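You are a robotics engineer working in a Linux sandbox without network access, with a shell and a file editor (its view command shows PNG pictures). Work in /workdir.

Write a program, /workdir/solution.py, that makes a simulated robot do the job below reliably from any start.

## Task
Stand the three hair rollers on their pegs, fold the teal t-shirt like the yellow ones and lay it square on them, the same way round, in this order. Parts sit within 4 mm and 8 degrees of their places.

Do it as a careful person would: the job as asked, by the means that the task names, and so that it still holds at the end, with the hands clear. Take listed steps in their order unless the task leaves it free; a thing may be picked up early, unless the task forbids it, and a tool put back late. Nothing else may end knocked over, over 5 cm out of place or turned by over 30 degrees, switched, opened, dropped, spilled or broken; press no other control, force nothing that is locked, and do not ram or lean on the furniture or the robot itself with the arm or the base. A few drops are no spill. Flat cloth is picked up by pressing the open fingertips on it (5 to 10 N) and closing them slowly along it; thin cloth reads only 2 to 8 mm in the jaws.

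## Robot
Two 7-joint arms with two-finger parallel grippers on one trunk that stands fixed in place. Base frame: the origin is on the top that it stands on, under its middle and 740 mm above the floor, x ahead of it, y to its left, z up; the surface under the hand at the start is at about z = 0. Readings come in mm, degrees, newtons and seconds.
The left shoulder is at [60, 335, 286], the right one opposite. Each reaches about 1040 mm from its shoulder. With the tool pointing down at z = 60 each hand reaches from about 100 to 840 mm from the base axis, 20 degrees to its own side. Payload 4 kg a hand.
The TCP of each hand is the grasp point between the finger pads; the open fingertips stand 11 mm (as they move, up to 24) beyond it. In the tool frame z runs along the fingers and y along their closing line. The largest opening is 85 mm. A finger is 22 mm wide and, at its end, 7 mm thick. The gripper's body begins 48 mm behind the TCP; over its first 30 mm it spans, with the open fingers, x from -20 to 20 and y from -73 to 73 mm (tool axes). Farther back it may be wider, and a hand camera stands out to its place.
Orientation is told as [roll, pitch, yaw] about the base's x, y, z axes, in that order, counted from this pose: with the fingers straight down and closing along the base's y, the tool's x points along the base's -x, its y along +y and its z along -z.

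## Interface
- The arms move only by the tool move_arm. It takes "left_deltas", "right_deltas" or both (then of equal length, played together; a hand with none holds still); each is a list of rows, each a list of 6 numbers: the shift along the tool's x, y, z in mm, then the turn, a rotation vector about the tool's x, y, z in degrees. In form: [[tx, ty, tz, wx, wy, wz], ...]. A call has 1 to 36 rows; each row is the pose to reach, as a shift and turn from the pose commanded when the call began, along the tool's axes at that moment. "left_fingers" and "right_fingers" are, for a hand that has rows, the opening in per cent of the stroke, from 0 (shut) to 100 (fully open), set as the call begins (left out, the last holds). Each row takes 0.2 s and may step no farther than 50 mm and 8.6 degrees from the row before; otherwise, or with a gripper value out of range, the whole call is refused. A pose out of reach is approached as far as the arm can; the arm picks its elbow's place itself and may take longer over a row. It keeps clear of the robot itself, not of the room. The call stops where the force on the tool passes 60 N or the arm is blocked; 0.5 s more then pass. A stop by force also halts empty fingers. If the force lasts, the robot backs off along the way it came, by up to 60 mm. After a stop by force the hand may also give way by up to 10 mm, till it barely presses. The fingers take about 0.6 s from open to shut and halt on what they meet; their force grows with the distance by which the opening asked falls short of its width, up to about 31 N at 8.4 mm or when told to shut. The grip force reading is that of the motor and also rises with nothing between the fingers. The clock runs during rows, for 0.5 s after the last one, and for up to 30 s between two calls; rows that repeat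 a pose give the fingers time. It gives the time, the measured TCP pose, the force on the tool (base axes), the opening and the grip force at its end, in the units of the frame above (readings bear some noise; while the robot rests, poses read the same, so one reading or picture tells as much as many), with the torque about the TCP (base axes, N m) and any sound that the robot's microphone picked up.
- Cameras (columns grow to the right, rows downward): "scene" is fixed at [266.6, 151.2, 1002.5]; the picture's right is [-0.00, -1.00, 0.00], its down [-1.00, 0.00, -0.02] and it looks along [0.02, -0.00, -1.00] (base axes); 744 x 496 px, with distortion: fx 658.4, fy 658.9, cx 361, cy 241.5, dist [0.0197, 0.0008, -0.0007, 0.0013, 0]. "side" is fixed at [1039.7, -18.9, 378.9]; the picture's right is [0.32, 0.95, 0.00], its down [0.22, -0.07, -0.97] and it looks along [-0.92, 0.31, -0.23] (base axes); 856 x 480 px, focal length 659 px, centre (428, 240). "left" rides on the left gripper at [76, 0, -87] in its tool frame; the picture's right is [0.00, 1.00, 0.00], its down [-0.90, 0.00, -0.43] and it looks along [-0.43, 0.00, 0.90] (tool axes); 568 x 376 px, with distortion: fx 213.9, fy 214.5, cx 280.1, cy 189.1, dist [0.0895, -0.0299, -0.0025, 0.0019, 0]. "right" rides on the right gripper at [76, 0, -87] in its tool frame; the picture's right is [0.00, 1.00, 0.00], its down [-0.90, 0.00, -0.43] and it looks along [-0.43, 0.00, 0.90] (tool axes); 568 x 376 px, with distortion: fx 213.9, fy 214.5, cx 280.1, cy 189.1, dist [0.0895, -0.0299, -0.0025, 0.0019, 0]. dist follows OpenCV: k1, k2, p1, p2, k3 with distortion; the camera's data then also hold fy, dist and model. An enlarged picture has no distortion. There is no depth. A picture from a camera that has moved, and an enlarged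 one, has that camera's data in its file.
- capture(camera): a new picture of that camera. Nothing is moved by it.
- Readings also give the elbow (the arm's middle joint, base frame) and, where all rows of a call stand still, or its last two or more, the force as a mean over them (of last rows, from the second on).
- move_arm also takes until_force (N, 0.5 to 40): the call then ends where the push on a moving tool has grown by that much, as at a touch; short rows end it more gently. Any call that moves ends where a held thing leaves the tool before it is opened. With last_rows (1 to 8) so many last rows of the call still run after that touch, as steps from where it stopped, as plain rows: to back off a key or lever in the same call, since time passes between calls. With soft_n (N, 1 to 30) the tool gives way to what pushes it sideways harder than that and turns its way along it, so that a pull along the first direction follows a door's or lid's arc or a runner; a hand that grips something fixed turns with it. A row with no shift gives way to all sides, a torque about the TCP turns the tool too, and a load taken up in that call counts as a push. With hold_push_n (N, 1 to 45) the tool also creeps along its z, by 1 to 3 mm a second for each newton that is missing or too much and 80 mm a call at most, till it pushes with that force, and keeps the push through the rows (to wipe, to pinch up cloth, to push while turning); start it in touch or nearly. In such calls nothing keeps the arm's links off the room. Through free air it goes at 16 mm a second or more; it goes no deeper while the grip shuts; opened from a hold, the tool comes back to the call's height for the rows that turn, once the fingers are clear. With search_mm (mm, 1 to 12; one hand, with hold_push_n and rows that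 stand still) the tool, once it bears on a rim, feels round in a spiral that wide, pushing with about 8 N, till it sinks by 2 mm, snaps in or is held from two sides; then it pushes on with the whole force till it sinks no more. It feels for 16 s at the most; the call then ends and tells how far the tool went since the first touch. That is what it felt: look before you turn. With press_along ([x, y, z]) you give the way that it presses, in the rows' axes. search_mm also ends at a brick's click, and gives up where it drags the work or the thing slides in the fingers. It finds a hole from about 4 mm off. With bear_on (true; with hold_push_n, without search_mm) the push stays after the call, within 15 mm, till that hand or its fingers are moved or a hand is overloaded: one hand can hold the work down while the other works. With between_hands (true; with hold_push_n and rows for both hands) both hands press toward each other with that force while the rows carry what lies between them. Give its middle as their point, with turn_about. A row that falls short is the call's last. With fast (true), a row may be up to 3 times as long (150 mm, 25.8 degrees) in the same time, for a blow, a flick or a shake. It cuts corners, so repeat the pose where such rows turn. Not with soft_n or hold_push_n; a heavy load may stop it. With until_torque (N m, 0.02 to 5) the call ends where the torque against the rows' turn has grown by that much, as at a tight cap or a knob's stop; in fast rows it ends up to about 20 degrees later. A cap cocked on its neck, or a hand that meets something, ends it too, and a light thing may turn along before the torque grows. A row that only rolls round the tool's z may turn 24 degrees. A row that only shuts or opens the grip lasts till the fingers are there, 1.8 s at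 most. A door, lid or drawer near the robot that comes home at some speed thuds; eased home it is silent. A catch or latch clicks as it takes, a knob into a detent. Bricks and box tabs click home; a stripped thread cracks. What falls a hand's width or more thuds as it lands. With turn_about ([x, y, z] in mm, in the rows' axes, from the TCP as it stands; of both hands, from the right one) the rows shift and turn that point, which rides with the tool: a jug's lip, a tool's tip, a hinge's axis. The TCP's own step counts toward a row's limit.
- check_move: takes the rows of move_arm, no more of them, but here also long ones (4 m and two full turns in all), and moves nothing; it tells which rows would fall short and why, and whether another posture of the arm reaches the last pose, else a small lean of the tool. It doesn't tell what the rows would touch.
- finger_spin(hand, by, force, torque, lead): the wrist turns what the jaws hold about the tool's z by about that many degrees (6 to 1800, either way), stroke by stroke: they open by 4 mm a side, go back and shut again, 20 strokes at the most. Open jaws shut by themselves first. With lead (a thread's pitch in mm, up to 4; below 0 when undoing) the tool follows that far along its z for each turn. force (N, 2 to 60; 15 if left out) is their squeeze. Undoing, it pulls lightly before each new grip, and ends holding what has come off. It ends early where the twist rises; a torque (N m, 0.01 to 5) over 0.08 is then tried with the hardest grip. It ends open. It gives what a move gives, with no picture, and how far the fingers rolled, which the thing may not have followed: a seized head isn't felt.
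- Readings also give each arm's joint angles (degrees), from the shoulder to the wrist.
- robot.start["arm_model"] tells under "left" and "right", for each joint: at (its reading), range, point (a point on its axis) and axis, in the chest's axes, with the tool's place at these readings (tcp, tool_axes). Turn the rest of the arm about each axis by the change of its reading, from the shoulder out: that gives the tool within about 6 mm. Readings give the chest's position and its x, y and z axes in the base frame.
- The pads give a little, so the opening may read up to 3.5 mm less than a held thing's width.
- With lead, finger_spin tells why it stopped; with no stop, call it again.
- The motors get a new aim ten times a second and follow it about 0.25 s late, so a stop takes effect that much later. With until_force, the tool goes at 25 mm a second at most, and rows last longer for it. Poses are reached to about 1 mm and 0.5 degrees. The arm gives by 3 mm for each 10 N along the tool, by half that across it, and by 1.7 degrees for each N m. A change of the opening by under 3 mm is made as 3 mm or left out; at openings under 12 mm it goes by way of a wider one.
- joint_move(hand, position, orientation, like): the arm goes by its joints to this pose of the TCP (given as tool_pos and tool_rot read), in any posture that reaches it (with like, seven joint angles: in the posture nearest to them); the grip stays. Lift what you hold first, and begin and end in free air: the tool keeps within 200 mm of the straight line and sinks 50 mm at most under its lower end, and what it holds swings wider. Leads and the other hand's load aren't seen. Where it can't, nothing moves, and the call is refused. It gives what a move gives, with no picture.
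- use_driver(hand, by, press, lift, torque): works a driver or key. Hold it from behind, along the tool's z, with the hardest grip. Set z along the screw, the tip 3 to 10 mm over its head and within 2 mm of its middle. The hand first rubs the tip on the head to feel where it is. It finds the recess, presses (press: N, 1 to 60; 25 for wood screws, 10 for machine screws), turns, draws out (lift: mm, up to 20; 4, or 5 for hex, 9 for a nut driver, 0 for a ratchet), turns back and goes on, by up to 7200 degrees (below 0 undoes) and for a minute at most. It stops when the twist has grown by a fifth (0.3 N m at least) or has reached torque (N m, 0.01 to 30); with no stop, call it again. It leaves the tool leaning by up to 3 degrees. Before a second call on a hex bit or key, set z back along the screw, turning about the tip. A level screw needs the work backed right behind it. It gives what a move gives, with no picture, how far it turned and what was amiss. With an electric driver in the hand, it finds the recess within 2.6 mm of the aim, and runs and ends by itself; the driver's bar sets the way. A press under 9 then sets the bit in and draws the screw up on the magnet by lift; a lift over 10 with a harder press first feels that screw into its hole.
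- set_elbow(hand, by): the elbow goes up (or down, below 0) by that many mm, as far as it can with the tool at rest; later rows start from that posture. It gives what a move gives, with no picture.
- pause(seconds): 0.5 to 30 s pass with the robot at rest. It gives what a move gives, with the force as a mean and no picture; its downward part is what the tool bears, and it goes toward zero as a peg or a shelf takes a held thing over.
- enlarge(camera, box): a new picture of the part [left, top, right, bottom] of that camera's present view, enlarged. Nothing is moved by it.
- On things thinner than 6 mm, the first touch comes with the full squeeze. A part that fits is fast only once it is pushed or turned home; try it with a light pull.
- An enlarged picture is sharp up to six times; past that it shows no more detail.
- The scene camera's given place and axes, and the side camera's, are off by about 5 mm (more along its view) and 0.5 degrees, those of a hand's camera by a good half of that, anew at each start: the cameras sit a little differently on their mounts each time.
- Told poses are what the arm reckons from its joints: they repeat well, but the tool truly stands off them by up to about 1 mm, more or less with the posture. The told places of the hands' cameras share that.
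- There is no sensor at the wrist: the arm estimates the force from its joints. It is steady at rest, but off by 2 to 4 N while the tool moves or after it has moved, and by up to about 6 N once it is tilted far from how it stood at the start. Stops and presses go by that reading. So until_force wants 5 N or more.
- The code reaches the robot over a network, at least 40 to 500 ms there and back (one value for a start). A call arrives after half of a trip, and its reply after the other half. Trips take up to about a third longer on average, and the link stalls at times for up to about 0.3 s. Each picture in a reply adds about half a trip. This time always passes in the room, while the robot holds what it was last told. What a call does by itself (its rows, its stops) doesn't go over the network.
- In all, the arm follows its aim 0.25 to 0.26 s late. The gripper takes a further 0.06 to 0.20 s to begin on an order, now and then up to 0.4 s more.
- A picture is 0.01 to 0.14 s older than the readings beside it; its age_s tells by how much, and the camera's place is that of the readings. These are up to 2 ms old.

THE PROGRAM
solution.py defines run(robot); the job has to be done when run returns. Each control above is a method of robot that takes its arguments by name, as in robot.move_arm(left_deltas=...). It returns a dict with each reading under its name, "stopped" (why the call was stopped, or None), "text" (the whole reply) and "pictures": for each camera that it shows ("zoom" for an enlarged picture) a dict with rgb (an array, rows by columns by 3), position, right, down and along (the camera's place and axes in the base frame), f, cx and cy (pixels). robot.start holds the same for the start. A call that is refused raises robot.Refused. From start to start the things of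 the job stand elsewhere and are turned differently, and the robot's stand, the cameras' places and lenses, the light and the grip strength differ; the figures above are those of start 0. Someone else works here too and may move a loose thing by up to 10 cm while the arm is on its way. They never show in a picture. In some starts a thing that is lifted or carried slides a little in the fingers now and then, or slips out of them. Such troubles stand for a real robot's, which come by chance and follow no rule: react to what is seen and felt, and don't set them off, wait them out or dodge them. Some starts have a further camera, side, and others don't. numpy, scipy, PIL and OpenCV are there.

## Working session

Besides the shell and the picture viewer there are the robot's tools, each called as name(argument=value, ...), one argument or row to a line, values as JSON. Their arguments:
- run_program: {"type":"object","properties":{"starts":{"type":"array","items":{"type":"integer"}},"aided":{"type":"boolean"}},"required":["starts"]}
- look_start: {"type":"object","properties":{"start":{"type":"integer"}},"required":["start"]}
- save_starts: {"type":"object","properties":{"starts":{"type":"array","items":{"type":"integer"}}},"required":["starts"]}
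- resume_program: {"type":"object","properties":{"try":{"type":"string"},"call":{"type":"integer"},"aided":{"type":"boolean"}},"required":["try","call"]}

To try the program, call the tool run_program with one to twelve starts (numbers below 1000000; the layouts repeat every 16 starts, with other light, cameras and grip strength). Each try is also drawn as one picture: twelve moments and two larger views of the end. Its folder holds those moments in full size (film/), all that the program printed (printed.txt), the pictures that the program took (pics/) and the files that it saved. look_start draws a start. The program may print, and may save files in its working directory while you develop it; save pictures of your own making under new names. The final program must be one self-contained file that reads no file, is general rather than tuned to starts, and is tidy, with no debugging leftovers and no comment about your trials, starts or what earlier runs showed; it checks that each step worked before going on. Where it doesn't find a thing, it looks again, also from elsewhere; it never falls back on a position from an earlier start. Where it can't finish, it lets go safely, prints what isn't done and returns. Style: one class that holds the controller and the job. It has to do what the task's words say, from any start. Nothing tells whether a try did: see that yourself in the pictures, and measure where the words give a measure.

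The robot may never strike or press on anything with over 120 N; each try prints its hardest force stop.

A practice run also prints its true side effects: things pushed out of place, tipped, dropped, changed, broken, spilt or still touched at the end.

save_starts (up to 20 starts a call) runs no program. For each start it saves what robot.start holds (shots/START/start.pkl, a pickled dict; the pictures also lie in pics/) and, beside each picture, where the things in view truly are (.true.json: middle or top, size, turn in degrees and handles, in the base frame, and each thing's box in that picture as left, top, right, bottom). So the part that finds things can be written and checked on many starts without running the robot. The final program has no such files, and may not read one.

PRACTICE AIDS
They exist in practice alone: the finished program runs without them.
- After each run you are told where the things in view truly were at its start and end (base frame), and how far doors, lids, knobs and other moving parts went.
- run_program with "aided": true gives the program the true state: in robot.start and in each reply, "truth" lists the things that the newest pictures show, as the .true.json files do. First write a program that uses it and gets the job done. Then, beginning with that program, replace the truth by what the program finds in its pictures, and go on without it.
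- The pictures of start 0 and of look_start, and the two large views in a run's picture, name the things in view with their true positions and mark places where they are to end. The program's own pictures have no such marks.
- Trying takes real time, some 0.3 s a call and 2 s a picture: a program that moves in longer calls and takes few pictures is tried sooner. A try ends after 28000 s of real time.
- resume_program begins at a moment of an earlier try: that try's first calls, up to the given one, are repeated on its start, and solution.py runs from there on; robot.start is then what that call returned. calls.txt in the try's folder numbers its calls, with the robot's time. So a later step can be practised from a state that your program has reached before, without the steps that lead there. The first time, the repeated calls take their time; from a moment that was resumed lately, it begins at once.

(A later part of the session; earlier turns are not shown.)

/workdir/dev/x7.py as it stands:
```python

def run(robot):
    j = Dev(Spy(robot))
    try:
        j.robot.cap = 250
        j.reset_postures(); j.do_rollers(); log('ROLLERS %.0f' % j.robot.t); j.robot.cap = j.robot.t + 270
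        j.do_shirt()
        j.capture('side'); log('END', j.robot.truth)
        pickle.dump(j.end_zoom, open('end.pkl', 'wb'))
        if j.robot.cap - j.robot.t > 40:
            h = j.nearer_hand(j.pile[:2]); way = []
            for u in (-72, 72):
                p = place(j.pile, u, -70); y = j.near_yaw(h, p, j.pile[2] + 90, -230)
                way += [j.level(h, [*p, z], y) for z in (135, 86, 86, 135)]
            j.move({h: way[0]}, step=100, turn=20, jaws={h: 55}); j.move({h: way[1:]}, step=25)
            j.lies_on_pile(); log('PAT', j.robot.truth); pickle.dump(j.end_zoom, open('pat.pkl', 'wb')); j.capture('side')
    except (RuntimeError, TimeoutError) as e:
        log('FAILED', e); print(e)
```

View /tmp/a.png

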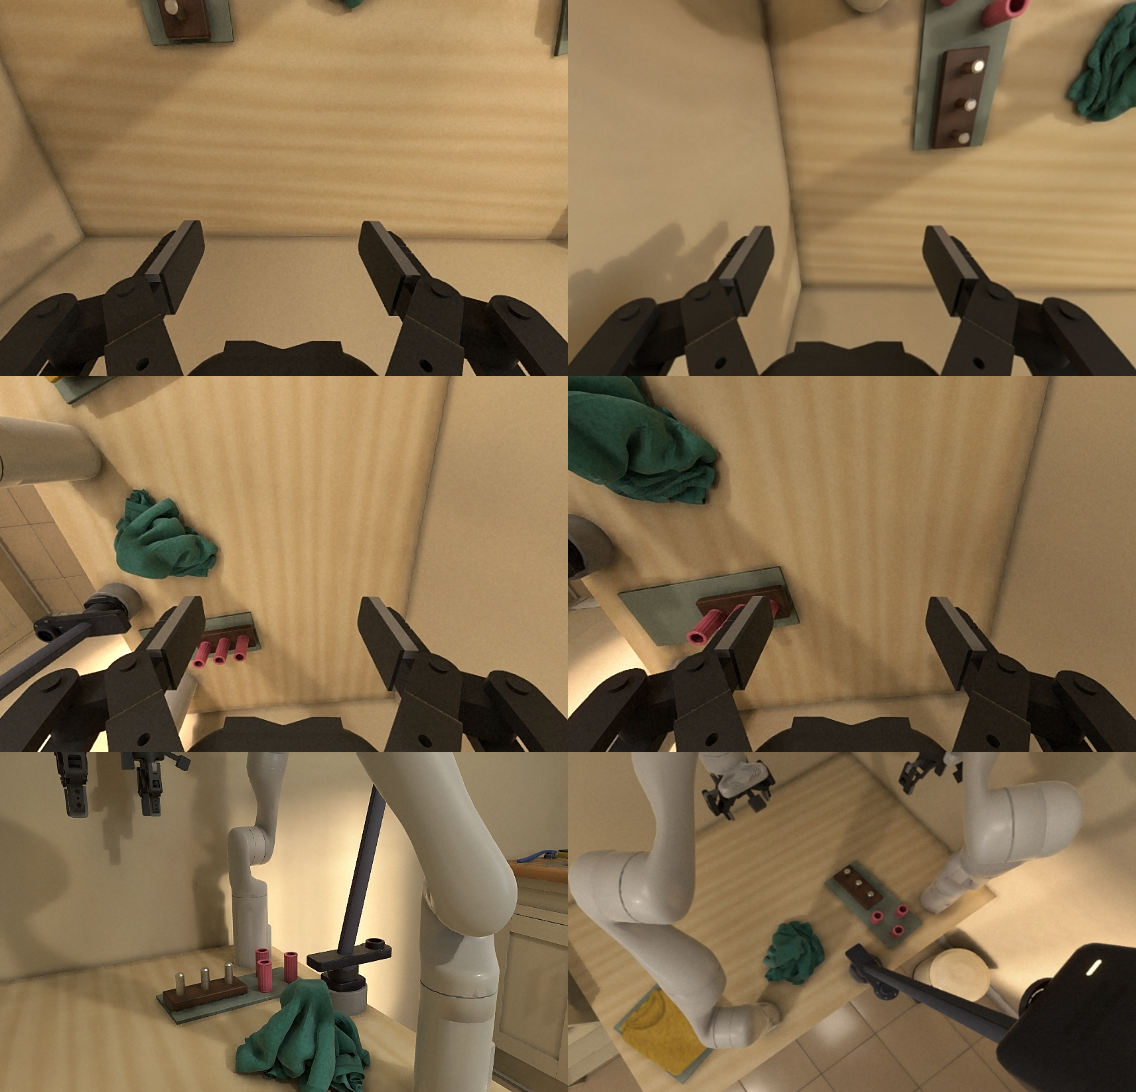

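```bash
cd /workdir; ls; ls dev; wc -l dev/core.py dev/rollers.py dev/cloth.py dev/fold.py dev/devtools.py dev/x7.py; cat dev/core.py
```

```text
__pycache__
dev
pics
runs
shots
solution.py
start0
base.py
brief.py
cam.py
cloth.py
core.py
devtools.py
ends.py
final.py
fold.py
joints.py
look.py
mk.sh
old022
piles.py
rollers.py
sheet.py
sides.py
strips.py
t2.py
t3.py
t4.py
t_fit.py
x2.py
x3.py
x4.py
x5.py
x6.py
x7.py
x8.py
x_unfold.py
zooms.py
  313 dev/core.py
  187 dev/rollers.py
  186 dev/cloth.py
  284 dev/fold.py
   87 dev/devtools.py
   18 dev/x7.py
 1075 total
import itertools

import cv2
import numpy as np
from scipy import ndimage, optimize
from scipy.spatial.transform import Rotation

HANDS = ("left", "right")
OTHER = {"left": "right", "right": "left"}
SIDE = {"left": 1, "right": -1}
DOWN = np.diag([-1.0, 1.0, -1.0])
UP = np.array([0, 0, 1.0, 0, 0, 0])
CELL = 2.0
MAP_X, MAP_Y = np.arange(-100, 820, CELL), np.arange(-520, 800, CELL)
CAMERA_OUT = 76.0
BOARD, SEAT, PEG_TOP, PEG_PITCH = 8.0, 28.0, 67.5, 54.0
ROLLER_LENGTH, GRIP_HEIGHT = 62.0, 44.0
FOLD, PILE_TOP = 87.0, 49.0
PARK = {"left": [450, 490, 400], "right": [360, -300, 380]}
POSTURE = {"left": [0, 17, -46, 75, 12, 93, -41], "right": [20, 8, 5, 88, 0, 98, -15]}
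GRID = np.stack(np.meshgrid(MAP_X, MAP_Y, indexing="ij"), -1)


def unit(v):
    return np.asarray(v, float) / max(np.linalg.norm(v), 1e-9)


def heading(v):
    return float(np.degrees(np.arctan2(v[1], v[0])))


def along(degrees):
    return np.array([np.cos(np.radians(degrees)), np.sin(np.radians(degrees))])


def dist(a, b):
    return float(np.linalg.norm(np.subtract(a, b)))


def tool_axes(pose):
    """A pose is [x, y, z, lean towards x, lean towards y, yaw], in mm and degrees."""
    lean = Rotation.from_rotvec([pose[4], -pose[3], 0], degrees=True)
    return (lean * Rotation.from_euler("z", pose[5], degrees=True)).as_matrix() @ DOWN


def drawn_back(pose, by):
    return pose - by * np.r_[tool_axes(pose)[:, 2], 0, 0, 0]


def project(picture, points):
    """Pixels of points of the base frame; far outside the picture where they are out of view."""
    rel = np.asarray(points, float) - picture["position"]
    depth = rel @ picture["along"]
    x, y = (rel @ picture[k] / np.maximum(depth, 1.0) for k in ("right", "down"))
    r2 = x * x + y * y
    if "dist" in picture:
        k1, k2, p1, p2, k3 = picture["dist"]
        gain = 1 + r2 * (k1 + r2 * (k2 + r2 * k3))
        x, y = (x * gain + 2 * p1 * x * y + p2 * (r2 + 2 * x * x),
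                y * gain + 2 * p2 * x * y + p1 * (r2 + 2 * y * y))
    pixels = np.stack([picture["f"] * x + picture["cx"], picture.get("fy", picture["f"]) * y + picture["cy"]], -1)
    pixels[(depth < 1) | (r2 > 2.3)] = -1e4
    return pixels


def top_view(picture, z=0.0, grid=GRID, hand=True):
    """The picture as seen from straight above on the level z, and where it shows that level."""
    points = np.dstack([grid, np.broadcast_to(z, grid.shape[:2])])
    pixels = project(picture, points).astype(np.float32)
    rows, columns = picture["rgb"].shape[:2]
    seen = (pixels.min(-1) > 1) & (pixels[..., 0] < columns - 2) & (pixels[..., 1] < rows - 2)
    if hand:
        rel = points - picture["position"]
        depth = np.maximum(rel @ picture["along"], 1.0)
        aside = np.abs(rel @ picture["right"] / depth)
        seen &= rel @ picture["down"] / depth < np.interp(aside, [0.27, 0.3, 0.55, 1.55], [0.5, 0.07, 0.07, 0.57])
    return cv2.remap(picture["rgb"], pixels[..., 0], pixels[..., 1], cv2.INTER_LINEAR), seen


def chroma(rgb, blur=1.0):
    """log(red / green) and log(blue / green)."""
    logs = np.log(cv2.GaussianBlur(rgb.astype(np.float32), (0, 0), blur) + 2)
    return logs[..., [0, 2]] - logs[..., [1]]


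def largest(mask):
    labels, count = ndimage.label(mask)
    return labels == 1 + np.bincount(labels.ravel())[1:].argmax() if count else mask


def place(frame, u, v):
    """A frame is [x, y, heading]; v runs along its heading, u to the left of that."""
    return frame[:2] + np.multiply.outer(u, along(frame[2] + 90)) + np.multiply.outer(v, along(frame[2]))


def frame_through(point, u, v, turn):
    """The frame with this heading in which the point lies at u, v."""
    return np.r_[point - place(np.array([0, 0, turn]), u, v), turn]


def local(frame, points):
    rel = np.asarray(points)[..., :2] - frame[:2]
    return rel @ along(frame[2] + 90), rel @ along(frame[2])


def cell(point):
    i = np.rint((np.asarray(point)[..., 0] - MAP_X[0]) / CELL).astype(int)
    j = np.rint((np.asarray(point)[..., 1] - MAP_Y[0]) / CELL).astype(int)
    return np.clip(i, 0, len(MAP_X) - 1), np.clip(j, 0, len(MAP_Y) - 1)


def trace(corners):
    """Points along the line through the corners, 6 mm apart."""
    run = np.r_[0, np.cumsum(np.linalg.norm(np.diff(corners, axis=0), axis=1))]
    return np.stack([np.interp(np.arange(0, run[-1], 6), run, values) for values in np.transpose(corners)], -1)


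# Parts of the flat shirt's outline; u counts from its middle line, v from its hem.
COLLAR = trace([(72, 452), (54, 470), (30, 456), (-30, 456), (-54, 470), (-72, 452)])
SHOULDER = np.vstack([trace([(218, 263), (268, 355), (160, 413), (72, 452)]), COLLAR])
HEM = trace([(19, 0), (168, 0), (169, 120)])


class Job:
    def __init__(self, robot):
        self.robot = robot
        self.reply = robot.start
        chest = np.array(robot.start["chest position"])
        self.shoulder, self.pose, self.wood, self.camera_shift = {}, {}, {}, {}
        self.stand, self.holding = [], set()
        self.bench, self.ahead, self.pile, self.left_turn, self.last_look, self.shirt = None, 0.0, None, 0.0, None, None
        for hand in HANDS:
            points = np.array(robot.start["arm_model"][hand]["point"])
            self.shoulder[hand] = chest + [points[0][0], points[0][1], points[1][2]]
            self.adopt_measured(hand)

    def adopt_measured(self, hand):
        turn = Rotation.from_euler("xyz", self.reply[hand + "_tool_rot"], degrees=True).as_matrix()
        lean = -unit(turn[:2, 2]) * np.degrees(np.arccos(np.clip(turn[2, 2], -1, 1)))
        upright = Rotation.from_rotvec([lean[1], -lean[0], 0], degrees=True).as_matrix().T @ turn
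        yaw = heading(upright[:, 0])
        point = self.reply[hand + "_tool_pos"]
        wound = self.outward_yaw(hand, point) - SIDE[hand] * self.reply[hand + "_joint angles"][6]
        self.pose[hand] = np.r_[point, lean, yaw + 360 * round((wound - yaw) / 360)]

    def outward_yaw(self, hand, point):
        """The yaw that leaves the wrist untwisted at this point."""
        return heading(np.subtract(point[:2], self.shoulder[hand][:2])) - 180

    def easy_lean(self, hand, point):
        """The least lean along the arm that keeps the elbow bent, and in front of the shoulder."""
        rel = np.asarray(point, float) - self.shoulder[hand]
        leans = np.arange(-60, 71, 1.0)
        out = np.hypot(*rel[:2]) - 310 * np.sin(np.radians(leans))
        up = rel[2] + 310 * np.cos(np.radians(leans))
        span = np.clip(np.hypot(out, up), 110, 733)
        upper = 90 - np.degrees(np.arctan2(up, out) + np.arccos((421 ** 2 + span ** 2 - 314 ** 2) / (2 * 421 * span)))
        cost = np.abs(leans) + 3 * (np.maximum(np.hypot(out, up) - 695, 0) + np.maximum(275 - span, 0) + np.maximum(up - 570, 0))
        fore = np.degrees(np.arctan2(out - 421 * np.sin(np.radians(upper)), up - 421 * np.cos(np.radians(upper))))
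        cost += 2 * np.maximum(6 - upper, 0) + 6 * np.maximum(180 - leans - fore - 100, 0)
        other = self.shoulder[OTHER[hand]][:2] - point[:2]
        return leans[cost.argmin()] * unit(rel[:2]) + np.interp(np.linalg.norm(other), [120, 220], [22, 0]) * unit(other)

    def at(self, hand, point, yaw=None, tilt=(0.0, 0.0)):
        lean = tilt + self.easy_lean(hand, point - 5.2 * np.r_[tilt, 0])
        return np.r_[point, lean, self.pose[hand][5] if yaw is None else yaw]

    def level(self, hand, point, yaw, want=0.0):
        """The pose at the point with both fingertips equally high, with the wanted lean as far as the arm's reach allows."""
        leans = np.arange(-40.0, 41.0)
        wrists = point + 310 * np.c_[np.outer(np.sin(np.radians(leans)), -along(yaw)), np.cos(np.radians(leans))]
        span = np.linalg.norm(wrists - self.shoulder[hand], axis=1)
        return np.r_[point, leans[np.argmin(np.abs(leans - want) + np.abs(span - np.clip(span, 262, 700)))] * along(yaw), yaw]

    def near_yaw(self, hand, point, yaw, want=None):
        """Of the two yaws that are the same to the jaws, one that the wrist reaches at this point."""
        want = self.pose[hand][5] if want is None else want
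        middle = heading(np.subtract(point[:2], self.shoulder[hand][:2])) - 170
        options = yaw + 180 * np.arange(-4, 5)
        return float(min(options, key=lambda y: abs(y - want) + 8 * max(abs(y - middle) - 115, 0)))

    def move(self, ways, step=48.0, turn=8.0, rest=0, jaws=None, **options):
        """Lead the hands through their lists of poses, in step with each other."""
        ways = {hand: np.atleast_2d(way) for hand, way in ways.items()}
        paths = {hand: [self.pose[hand]] for hand in ways}
        for k in range(max(map(len, ways.values()))):
            legs = {hand: way[min(k, len(way) - 1)] - paths[hand][-1] for hand, way in ways.items()}
            count = int(np.ceil(max(max(np.linalg.norm(d[:3]) / step, np.linalg.norm(d[3:]) / turn, 0.1)
                                    for d in legs.values())))
            for hand, leg in legs.items():
                paths[hand] += [paths[hand][-1] + leg * i / count for i in range(1, count + 1)]
        paths = {hand: path[1:] + path[-1:] * rest for hand, path in paths.items()}
        if step > 49 or turn > 8.5:
            options["fast"] = True
        for hand, opening in (jaws or {}).items():
            options[hand + "_fingers"] = float(np.clip(opening / 0.85, 0, 100))
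        for first in range(0, len(paths[hand]), 36):
            for hand, path in paths.items():
                now, axes = self.pose[hand], tool_axes(self.pose[hand])
                options[hand + "_deltas"] = [
                    [*map(float, axes.T @ (pose - now)[:3]),
                     *map(float, Rotation.from_matrix(axes.T @ tool_axes(pose)).as_rotvec(degrees=True))]
                    for pose in path[first:first + 36]]
                self.pose[hand] = path[first:first + 36][-1]
            self.reply = self.robot.move_arm(**options)
            if self.reply["stopped"] or "out of reach" in self.reply["text"]:
                for hand in paths:
                    self.adopt_measured(hand)
                return False
        return True

    def line(self, hand, points, yaw=None, start=None):
        """Poses along straight legs through the points, each with its easy lean."""
        now = self.pose[hand] if start is None else start
        yaw = now[5] if yaw is None else yaw
        way = np.vstack([now[:3], points])
        way = np.vstack([np.linspace(a, b, 3)[1:] for a, b in zip(way, way[1:])])
        return [self.at(hand, p, y) for p, y in zip(way, np.linspace(now[5], yaw, len(way) + 1)[1:])]

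    def capture(self, camera):
        picture = dict(self.robot.capture(camera=camera)["pictures"][camera], camera=camera)
        if camera in self.camera_shift:
            picture["position"] = picture["position"] + tool_axes(self.pose[camera]) @ self.camera_shift[camera]
        if camera not in self.wood:
            rgb, seen = top_view(picture, hand=camera in HANDS)
            tint = chroma(rgb)[seen & (np.abs(GRID[..., 0] - 300) < 220) & (np.abs(GRID[..., 1] - 100) < 550)]
            counts, red, blue = np.histogram2d(*tint.T, bins=60, range=[[-0.2, 0.8], [-1.0, 0.0]])
            i, j = np.unravel_index(ndimage.gaussian_filter(counts, 1.5).argmax(), counts.shape)
            self.wood[camera] = np.array([red[i:i + 2].mean(), blue[j:j + 2].mean()])
        return picture

    def mask(self, picture, colour, z=0.0):
        """Where the picture shows this colour, on the map of the level z. Colours count from that of the table."""
        rgb, seen = top_view(picture, z, hand=picture["camera"] in HANDS)
        red, blue = np.moveaxis(chroma(rgb) - self.wood[picture["camera"]], -1, 0)
        light = rgb[..., 1] / np.median(np.r_[rgb[..., 1][seen & (np.hypot(red, blue) < 0.08)], 128])
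        mask = {"teal": red < -0.42,
                "pink": (red > 0.35) & (blue > 0.35),
                "yellow": (blue < -0.3) & (red > -0.1),
                "brown": (red > 0.12) & (blue > -0.15) & (blue < 0.4) & (light < 0.5),
                "table": (np.abs(red) < 0.15) & (np.abs(blue) < 0.13)}[colour]
        return ndimage.binary_closing(ndimage.binary_opening(mask & seen), iterations=2)

    def blobs(self, mask, least, most):
        """The middles of the blobs with an area between these bounds, the largest first."""
        labels, count = ndimage.label(mask)
        areas = np.bincount(labels.ravel(), minlength=count + 1)[1:] * CELL ** 2
        return [GRID[labels == k + 1].mean(0) for k in np.argsort(-areas) if least < areas[k] < most]

    def views(self):
        """Pictures of the table from one place after another."""
        yield self.capture("scene")
        for x, y, yaw in ((430, 300, -180), (430, -200, -180), (400, 120, -120), (280, -200, -180), (280, 220, -180)):
            hand = self.nearer_hand([x, y])
            self.travel(hand, [x, y, 420], yaw)
            yield self.capture(hand)

    def nearer_hand(self, point):
        return min(HANDS, key=lambda hand: dist(point, self.shoulder[hand][:2]))

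    def travel(self, hand, point, yaw=None):
        """Go through free air: up first, down last."""
        if dist(self.pose[OTHER[hand]][:2], point[:2]) < 340:
            self.park(OTHER[hand])
        now = self.pose[hand]
        way = [[*now[:2], min(point[2], now[2] + 120)]] if point[2] > now[2] + 60 else []
        done = self.move({hand: self.line(hand, way + [point], yaw)}, step=100, turn=20, rest=1)
        if abs(self.elbow_inwards(hand)) > 80:
            self.reply = self.robot.set_elbow(hand=hand, by=150)
        return done

    def elbow_inwards(self, hand):
        """How far the elbow has swung to the robot's middle from the line between shoulder and hand."""
        elbow = self.reply[hand + "_elbow"][:2] - self.shoulder[hand][:2]
        return SIDE[hand] * elbow @ along(self.outward_yaw(hand, self.pose[hand]) + 90)

    def park(self, hand):
        """Take the empty hand out of the way, with the arm in its usual posture."""
        if self.pose[hand][2] < 240:
            self.move({hand: self.line(hand, [self.above(hand, 250)])})
        try:
            self.reply = self.robot.joint_move(hand=hand, position=PARK[hand], orientation=[0, 0, 180], like=POSTURE[hand])
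            self.adopt_measured(hand)
        except self.robot.Refused:
            self.move({hand: self.line(hand, [PARK[hand]], -180)})

    def reset_postures(self):
        """Park an arm that has turned over at its shoulder or has its elbow in the other's way."""
        for hand in HANDS:
            angles = self.reply[hand + "_joint angles"]
            if abs(angles[0] - POSTURE[hand][0]) > 65 and angles[1] < 0 or self.elbow_inwards(hand) > 70:
                self.park(hand)

    def above(self, hand, z):
        """The hand's place, raised to this height if it is lower."""
        return [*self.pose[hand][:2], max(self.pose[hand][2], z)]

    def let_go(self, hands, opening, rise):
        self.move({h: self.pose[h] for h in hands}, rest=2, jaws={h: opening for h in hands})
        self.move({h: self.pose[h] + [0, 0, rise, 0, 0, 0] for h in hands}, step=40)

    def note(self, *a):
        pass

    def see_shirt(self, camera):
        picture = self.capture(camera)
        mask = ndimage.binary_fill_holes(largest(self.mask(picture, "teal", 4.0)))
        self.show(top_view(picture, 4.0)[0], mask)
        return mask

    def show(self, *a, **k):
        pass
```

```bash
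cd /workdir; cat dev/rollers.py
```

```text
    # ---- hair rollers

    def circles(self, picture, middle, z, peg=False):
        """The rollers' bores, or the pegs' tops, that lie on the level z round about middle."""
        steps = np.arange(-260.0, 260.0)
        grid = middle + np.stack(np.meshgrid(steps, steps, indexing="ij"), -1)
        rgb, seen = top_view(picture, z, grid, hand=False)
        rgb = cv2.GaussianBlur(rgb.astype(np.float32), (0, 0), 0.8)
        level = np.log(rgb[..., 1] + 6) if peg else np.log(np.maximum(rgb[..., 0] - rgb[..., 1], 0) + 6)
        inside, outside = (7.0, 11.5) if peg else (12.5, 7.5)

        def ring(image, radius):
            return np.array([cv2.warpAffine(image, np.c_[np.eye(2), radius * along(a)], image.shape,
                                            flags=cv2.INTER_LINEAR | cv2.WARP_INVERSE_MAP) for a in range(0, 360, 24)])
        edges = np.sort(ring(level, inside) - ring(level, outside), 0)
        score = edges[2] + edges.mean(0)
        if not peg:
            score += 0.5 * (ring(level, 13.5) - ring(level, 17.5)).mean(0)
        pink = np.median(ring(chroma(rgb, 0.5)[..., 0].copy(), inside), 0) - self.wood[picture["camera"]][0] > 0.3
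        good = (edges[2] > (0.3 if peg else 0.1)) & (pink != peg) & ndimage.minimum_filter(seen, 21, mode="constant")
        found = []
        for i, j in np.argwhere(good & (score == ndimage.maximum_filter(score, 21))):
            near = np.s_[i - 4:i + 5, j - 4:j + 5]
            weight = np.maximum(score[near] - 0.75 * score[i, j], 1e-9)
            found.append(np.tensordot(weight, grid[near], 2) / weight.sum())
        return found

    def facing(self, hand, point):
        """The yaw with which the hand's camera looks outwards over the point."""
        return heading(point - self.shoulder[hand][:2]) - 30

    def look_down(self, hand, point, height, turn=0.0):
        """A picture with the hand's camera right over the point."""
        yaw = self.facing(hand, point) + turn
        self.travel(hand, [*(point + CAMERA_OUT * along(yaw)), height], yaw)
        return self.capture(hand)

    def see_stand(self, picture, near):
        """The stand's three places as (xy, has a roller), or nothing; and the bare pegs in view."""
        pegs = self.circles(picture, near, PEG_TOP, peg=True)
        sites = [(p, False) for p in pegs] + [(p, True) for p in self.circles(picture, near, SEAT + ROLLER_LENGTH)]

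        def misfit(three):
            a, b, c = (site[0] for site in three)
            return abs(dist(a, c) - 2 * PEG_PITCH) + 2 * dist((a + c) / 2, b)
        stand = min(itertools.permutations(sites, 3), key=misfit, default=())
        self.note("stand", stand, stand and misfit(stand))
        return list(stand) if stand and misfit(stand) < 12 else [], [p for p in pegs if dist(p, near) < 160]

    def find_stand(self):
        """Look at the stand from above: where it was last, then at each dark brown block in view."""
        def hints():
            if self.stand:
                yield self.stand[1][0]
            for picture in self.views():
                yield from self.blobs(self.mask(picture, "brown", SEAT), 3000, 20000)[:2]
        for hint in hints():
            for _ in range(2):
                hand = self.nearer_hand(hint)
                picture = self.look_down(hand, hint, 270)
                stand, pegs = self.see_stand(picture, hint)
                if stand:
                    self.stand = stand
                    return hand, picture
                if not pegs:
                    break
                hint = np.mean(pegs, 0)
        raise RuntimeError("the roller stand was not found")

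    def loose_pink(self, picture):
        """Pink blobs, less the rollers that are on the stand."""
        pink = self.mask(picture, "pink", 35.0)
        eye = np.asarray(picture["position"])
        for place, taken in self.stand:
            for z in np.arange(SEAT, SEAT + ROLLER_LENGTH + 1, 15.5) if taken else ():
                spot = eye[:2] + (place - eye[:2]) * (eye[2] - 35) / (eye[2] - z)
                pink &= np.linalg.norm(GRID - spot, axis=-1) > 28
        return self.blobs(pink, 350, 9000)

    def standing_rollers(self, picture, near):
        seated = [project(picture, [[*p, SEAT + ROLLER_LENGTH]]) for p, taken in self.stand if taken]
        return [p for p in self.circles(picture, near, BOARD + ROLLER_LENGTH)
                if all(dist(project(picture, [[*p, BOARD + ROLLER_LENGTH]]), q) > 14 for q in seated)]

    def calibrate(self, hand, roller):
        """The roller seems to move as the hand turns round it, by as much as the camera sits off its told place."""
        first = tool_axes(self.pose[hand])[:2, :2]
        again = self.standing_rollers(self.look_down(hand, roller, 165, -130), roller)
        shift = min((p - roller for p in again), key=np.linalg.norm, default=None)
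        if shift is not None and np.linalg.norm(shift) < 22:
            self.camera_shift[hand] = np.r_[np.linalg.solve(first - tool_axes(self.pose[hand])[:2, :2], shift), 0]
            self.note("camera", self.camera_shift[hand])

    def upright(self, point, yaw, lean):
        """A pose that leans about the jaws' closing line only, towards the side of the hand's camera."""
        return np.r_[point, -lean * along(yaw), yaw]

    def inward_lean(self, hand, point, yaw):
        """The least such lean with which the elbow bends far enough for a point close to the shoulder."""
        rel = np.asarray(point, float) - self.shoulder[hand]
        leans = np.radians(np.arange(0, 41))
        span = np.linalg.norm(rel + 310 * np.c_[np.outer(np.sin(leans), along(yaw)), np.cos(leans)], axis=1)
        return float(np.argmax(np.r_[span[:-1] > 260, True]))

    def has_roller(self, hand):
        return 24 < self.reply[hand + "_grip_width"] < 34

    def take_roller(self, hand, roller, peg):
        """Grip the standing roller near this place; gives the pose that it was gripped in, or None."""
        for attempt in range(4):
            loose = self.standing_rollers(self.look_down(hand, roller, 165), roller)
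            self.note("loose", loose)
            if not loose:
                return None
            before, roller = roller, min(loose, key=lambda p: dist(p, roller))
            if dist(before, roller) < 25:
                if hand in self.camera_shift or attempt > 1:
                    break
                self.calibrate(hand, roller)
        others = [p for p in loose if p is not roller] + [p for p, _ in self.stand]
        yaw, grip = self.facing(hand, roller), BOARD + GRIP_HEIGHT

        def crowding(turn):
            pads = [roller + side * 36 * along(yaw + turn + 90) for side in (-1, 1)]
            return abs(turn) / 20 + sum(max(48 - dist(p, q), 0) for p in others for q in pads)
        yaw += min(range(-90, 21, 10), key=crowding)
        lean = max(self.inward_lean(hand, [*peg, SEAT + GRIP_HEIGHT], self.facing(hand, peg)),
                   self.inward_lean(hand, [*roller, grip], yaw))
        self.move({hand: [self.upright([*roller, z], yaw, lean) for z in (135, 100)]}, step=70, turn=16, rest=1, jaws={hand: 50})
        home = self.upright([*roller, grip], yaw, lean)
        if self.move({hand: home}, step=16, rest=1):
            self.move({hand: home}, rest=3, jaws={hand: 21})
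            if self.has_roller(hand):
                self.move({hand: home + 110 * UP}, step=40)
                return home
        self.let_go([hand], 50, 90)
        return None

    def seat_roller(self, hand, peg, lean):
        """Carry the held roller to the bare peg, look at that once more, and push the roller down over it; gives whether it went on."""
        def on_peg():
            return self.reply[hand + "_tool_pos"][2] - GRIP_HEIGHT < PEG_TOP - 18

        for _ in range(3):
            yaw = self.facing(hand, peg)
            if not self.move({hand: self.at(hand, [*(peg + CAMERA_OUT * along(yaw)), 175], yaw)}, step=40, rest=1):
                return False
            pegs = self.circles(self.capture(hand), peg, PEG_TOP, peg=True)
            self.note("pegs", pegs)
            before, peg = peg, min(pegs, key=lambda p: dist(p, peg), default=peg)
            if dist(before, peg) < 25:
                break
        if not self.has_roller(hand) or not self.move({hand: [self.upright([*peg, GRIP_HEIGHT + z], yaw, lean) for z in (118, 82)]}, step=30, rest=1):
            return False
        self.move({hand: self.upright([*peg, GRIP_HEIGHT + SEAT - 4], yaw, lean)}, step=10, until_force=7)
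        self.note("depth", self.reply[hand + "_tool_pos"][2] - GRIP_HEIGHT)
        if not on_peg():
            self.move({hand: self.pose[hand]}, rest=2, hold_push_n=10, search_mm=7,
                      press_along=[float(v) for v in -tool_axes(self.pose[hand])[2]])
            self.adopt_measured(hand)
            self.note("depth after search", self.reply[hand + "_tool_pos"][2] - GRIP_HEIGHT)
        return on_peg()

    def set_roller_down(self, hand, pose):
        self.move({hand: [np.r_[self.above(hand, 165), self.pose[hand][3:]], pose + 110 * UP, pose + 25 * UP]}, step=40)
        self.move({hand: pose - 6 * UP}, step=8, until_force=6)

    def do_rollers(self):
        for _ in range(12):
            hand, picture = self.find_stand()
            bare = [p for p, taken in self.stand if not taken]
            if not bare:
                return
            peg = min(bare, key=lambda p: dist(p, self.shoulder[hand][:2]))
            hints = self.standing_rollers(picture, peg) or next(
                filter(None, map(self.loose_pink, itertools.chain([picture], self.views()))), None)
            if not hints:
                raise RuntimeError("a hair roller was not found")
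            roller = min(hints, key=lambda p: dist(p, peg))
            home = self.take_roller(hand, roller, peg)
            if home is None:
                continue
            if not self.seat_roller(hand, peg, np.hypot(*home[3:5])) and self.has_roller(hand):
                self.set_roller_down(hand, home)
            self.let_go([hand], 46, 80)
        raise RuntimeError("not all hair rollers are on their pegs")
```

```bash
cd /workdir; cat dev/cloth.py
```

```text
    # ---- cloth: basic moves

    def left_yaw(self, towards):
        """The yaw with which the cloth leaves the left hand untwisted on this heading."""
        return towards - self.left_turn

    def lead(self, ways, yaws=None, speed=80.0, **options):
        """Lead the hands through their lists of points, in step with each other; the cloth has to stay in those that hold it."""
        count = max(map(len, ways.values()))
        lines = {h: self.line(h, list(way) + [way[-1]] * (count - len(way)), (yaws or {}).get(h)) for h, way in ways.items()}
        done = self.move(lines, step=speed, turn=max(8.0, speed / 5), **options)
        if not all(map(self.holds, self.holding)):
            raise RuntimeError("the shirt slipped out")
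        return done

    def holds(self, hand, least=0.6):
        return least < self.reply[hand + "_grip_width"] < 30

    def pinch(self, grips, z=0.0, splay=0.0):
        """Pinch up the cloth that lies on the level z; grips gives for each hand the place, the yaw and the opening."""
        down, ways = {}, {}
        for hand, (point, yaw, _) in grips.items():
            down[hand] = pose = self.level(hand, [*point, z], yaw, -splay * SIDE[hand])
            lean = np.radians(pose[3:5])
            pose[:3] += [*(-13 * lean), 23 * np.cos(np.hypot(*lean)) + 11 * np.sin(np.hypot(*lean))]
            over = drawn_back(pose, 110)
            ways[hand] = [self.line(hand, [over[:3]], yaw)[0], over, pose + 26 * UP]
        if not self.move(ways, step=110, turn=22, jaws={h: grip[2] for h, grip in grips.items()}):
            raise RuntimeError("the hands did not get to the shirt")
        self.move(down, step=13)
        self.move({h: [self.pose[h] + k * UP for k in (1.2, 2.4, 3.6)] for h in grips}, jaws={h: 0 for h in grips})
        self.holding |= set(grips)
        if all(self.holds(h, 2.2) for h in grips):
            return True
        self.release(grips, 60, 70)
        return False

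    def release(self, hands, opening=50.0, rise=0.0):
        """Open the jaws and draw back along the fingers."""
        self.holding -= set(hands)
        self.move({h: [drawn_back(self.pose[h], k) for k in (0.5, 1, 2 + rise / 4, 2 + rise)] for h in hands},
                  step=100, jaws={h: opening for h in hands})

    def is_clear(self, points):
        """Whether these places are on the table and off the pile, the roller board and the robot's feet."""
        first, last = self.stand[0][0], self.stand[2][0]
        pile, board = np.abs(local(self.pile, points)), np.abs(local(np.r_[self.stand[1][0], heading(last - first)], points))
        return ((np.abs(points[..., 0] - 320 - self.ahead / 2) < 215 + self.ahead / 2)
                & ((pile[0] > 135) | (pile[1] > 160)) & ((board[0] > 95) | (board[1] > 260)))

    def tip(self, mask, direction, inset=16.0):
        """A place just inside the cloth's farthest tip in this direction, and the heading that leads inwards from it."""
        points = GRID[mask & self.is_clear(GRID)]
        if len(points) < 300:
            raise RuntimeError("the shirt is not in view")
        reach = points @ direction
        end = points[(reach > reach.max() - 4) & (np.linalg.norm(points - points[reach.argmax()], axis=1) < 20)].mean(0)
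        inward = unit(points[np.linalg.norm(points - end, axis=1) < 50].mean(0) - end)
        return end + inset * inward, heading(inward)

    def look_from(self, hand, view):
        """The shirt's outline as the hand's camera shows it from this point."""
        if dist(self.pose[hand][:3], view) > 10:
            self.lead({hand: [self.above(hand, 220), view]}, {hand: -180}, 110, rest=1, jaws={hand: 85})
        return self.see_shirt(hand)

    def pinch_tip(self, hand, point, inward, z=0.0):
        yaw = self.near_yaw(hand, point, inward, self.outward_yaw(hand, point))
        if hand == "left":
            self.left_turn = round(inward - yaw) % 360
        return self.pinch({hand: (point, yaw, 38)}, z)

    def put_down(self):
        """Lower what the hands still hold onto the middle of the bench and let it go."""
        self.holding = set(filter(self.holds, self.holding))
        self.move({h: self.pose[h] for h in HANDS}, rest=2, jaws={h: 85 for h in HANDS if h not in self.holding})
        if len(self.holding) == 2:
            self.move({h: self.line(h, [self.above(h, 300), [430, y, 420]], -180) for h, y in zip(HANDS, (280, 20))})
            self.release(["left"], 85)
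        for hand in list(self.holding):
            other = OTHER[hand]
            self.move({other: self.line(other, [self.above(other, 330), PARK[other]], -180)})
            self.move({hand: self.line(hand, [self.above(hand, 300), [470, 60, 600], self.work(0, 260, 110)], -180)})
            self.release([hand], 85, 90)

    # ---- cloth: unfolding

    def hang_and_pass(self, hand, aside=0.0):
        """Let the shirt hang from the hand, draw its low end over the table and take that with the other hand."""
        other, left = OTHER[hand], hand == "left"
        start, end = np.array([[455.0, -95.0], [490.0, 440.0]] if left else [[410.0, 250.0], [320.0 + self.ahead, -220.0]])
        view = [420, -10, 340] if left else [440, 230, 340]
        yaws = [self.left_yaw(-95) if left else self.outward_yaw(hand, p) for p in (start, end)]
        self.lead({hand: [self.above(hand, 250), [*start, 670]], other: [self.above(other, 330), PARK[other]]},
                  {hand: yaws[0], other: -180}, jaws={other: 85})
        top = self.pose[hand]
        self.move({hand: [top - 70 * UP, top, top, top - 70 * UP, top]}, step=140, turn=25, rest=2)
        if not self.lead({hand: [[*(start + s * (end - start)), z] for s, z in ((0.08, 590), (0.7, 330), (1, 310))],
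                          other: [PARK[other], PARK[other], view]}, {hand: yaws[1]}, 55):
            raise RuntimeError("the arms were in each other's way")
        for inset in (16, 22, 30):
            if self.pinch_tip(other, *self.tip(self.look_from(other, view), along(heading(start - end) + aside), inset)):
                return
        raise RuntimeError("the tip of the shirt was missed")

    def span(self):
        return dist(self.pose["left"][:3], self.pose["right"][:3])

    def keep_in(self, hand):
        """Bring the hands near each other and leave the shirt to this one."""
        self.lead({"left": [[450, 320, 400]], "right": [[420, 30, 400]]}, {"right": -160})
        self.release([OTHER[hand]], 70)

    def stretch(self):
        """Hold the shirt up taut in front of the robot; gives how far apart the hands are then."""
        half, x = min(220, self.span() / 2), 480 + 0.8 * self.ahead
        self.lead({h: [self.above(h, 220), [x, 150 + side * half, 470]] for h, side in zip(HANDS, (1, -1))},
                  {"left": self.left_yaw(-90), "right": -150})
        self.lead({h: [[x, 150 + side * 280, 470]] for h, side in zip(HANDS, (1, -1))}, speed=2.5, until_force=6)
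        self.note("span", self.span())
        return self.span()

    def draw_out(self):
        """Draw the stretched shirt onto the table, free the right hand and look.

        Gives the outline, the frame of the sleeve that trails, and on which side of the shirt that is: 1 for the side
        that the left hand holds at the hem, -1 if the left hand holds a sleeve, 0 if no sleeve is plain to see.
        """
        half = self.span() / 2 - 6
        ways = {"left": [[500, 150 + half, 400], [350, 345, 230], [220, 280, 125]],
                "right": [[500, 150 - half, 400], [350, -150, 230], [185, -175, 130]]}
        self.lead({h: np.add(way, [self.ahead, 0, 0]) for h, way in ways.items()}, speed=45)
        self.release(["right"], 70)
        self.lead({"left": [[220 + self.ahead, 262, 190]], "right": [self.above("right", 230)]})
        mask = self.look_from("right", [490 + 0.6 * self.ahead, 90, 380])
        end, _ = self.tip(mask, along(0), 0)
        frame, gap = self.fit_edge(mask, frame_through(end, 268, 355, -42), SHOULDER[:-4])
        _, mirrored_gap = self.fit_edge(mask, frame_through(end, -268, 355, 42), SHOULDER[:-4] * [-1, 1])
        self.note("trailing", gap, mirrored_gap)
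        return mask, frame, 1 if gap < min(mirrored_gap, 5.6) else -1 if mirrored_gap < min(gap, 6.5) else 0

    def pick_up(self):
        """Take the shirt off the pile, or by a tip that lies on the bare table."""
        for mask in itertools.chain([self.shirt], (largest(self.mask(picture, "teal", 4.0)) for picture in self.views())):
            if mask[cell(self.pile[:2])]:
                hand, grip = self.nearer_hand(self.pile[:2]), (self.pile[:2], self.pile[2], PILE_TOP + 10)
                break
            points = GRID[mask & self.is_clear(GRID)]
            if len(points) > 600:
                grip = self.tip(mask, unit(max(points - GRID[mask].mean(0), key=np.linalg.norm)), 20)
                hand = "left" if grip[0][0] < 200 and grip[0][1] > 60 else "right"
                break
        else:
            raise RuntimeError("the teal shirt was not found")
        self.lead({OTHER[hand]: [PARK[OTHER[hand]]]}, {OTHER[hand]: -180}, 110)
        self.pinch_tip(hand, *grip)

    def unfold(self):
        """Go from grip to grip until the left hand has a hem corner and the right one the shoulder of that side; then lay the shirt open.

        The lowest tip of the hanging shirt leads to two opposite corners; what trails from those tells which they are.
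        """
        by_corners = False
        for aside in (0, 0, 0, 30, -30, 0, 30, -30):
            if "left" not in self.holding:
                self.hang_and_pass("right", aside)
                if not by_corners:
                    self.keep_in("left")
            passed_back = "right" not in self.holding
            if passed_back:
                self.hang_and_pass("left", aside)
            by_corners = self.stretch() > 500
            if not by_corners:
                self.keep_in("right" if passed_back else "left")
                continue
            mask, frame, side = self.draw_out()
            if side == 1:
                shoulder = self.border(mask, place(frame, 114, 380), along(frame[2])) - 22 * along(frame[2])
                if self.pinch({"right": (shoulder, frame[2], 38)}):
                    self.lead({"left": [[240 + self.ahead, 280, 300], [430, 300, 430]], "right": [self.above("right", 200), [340, -10, 430]]},
                              {"left": self.left_yaw(-110), "right": -110}, 60)
                    return self.turn_over(self.hold_up(402), 40)
            elif (side or passed_back) and self.pinch_tip("right", *self.tip(mask, along(-25))):
                self.release(["left"], 70)
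        raise RuntimeError("the shirt's corners were not found")
```

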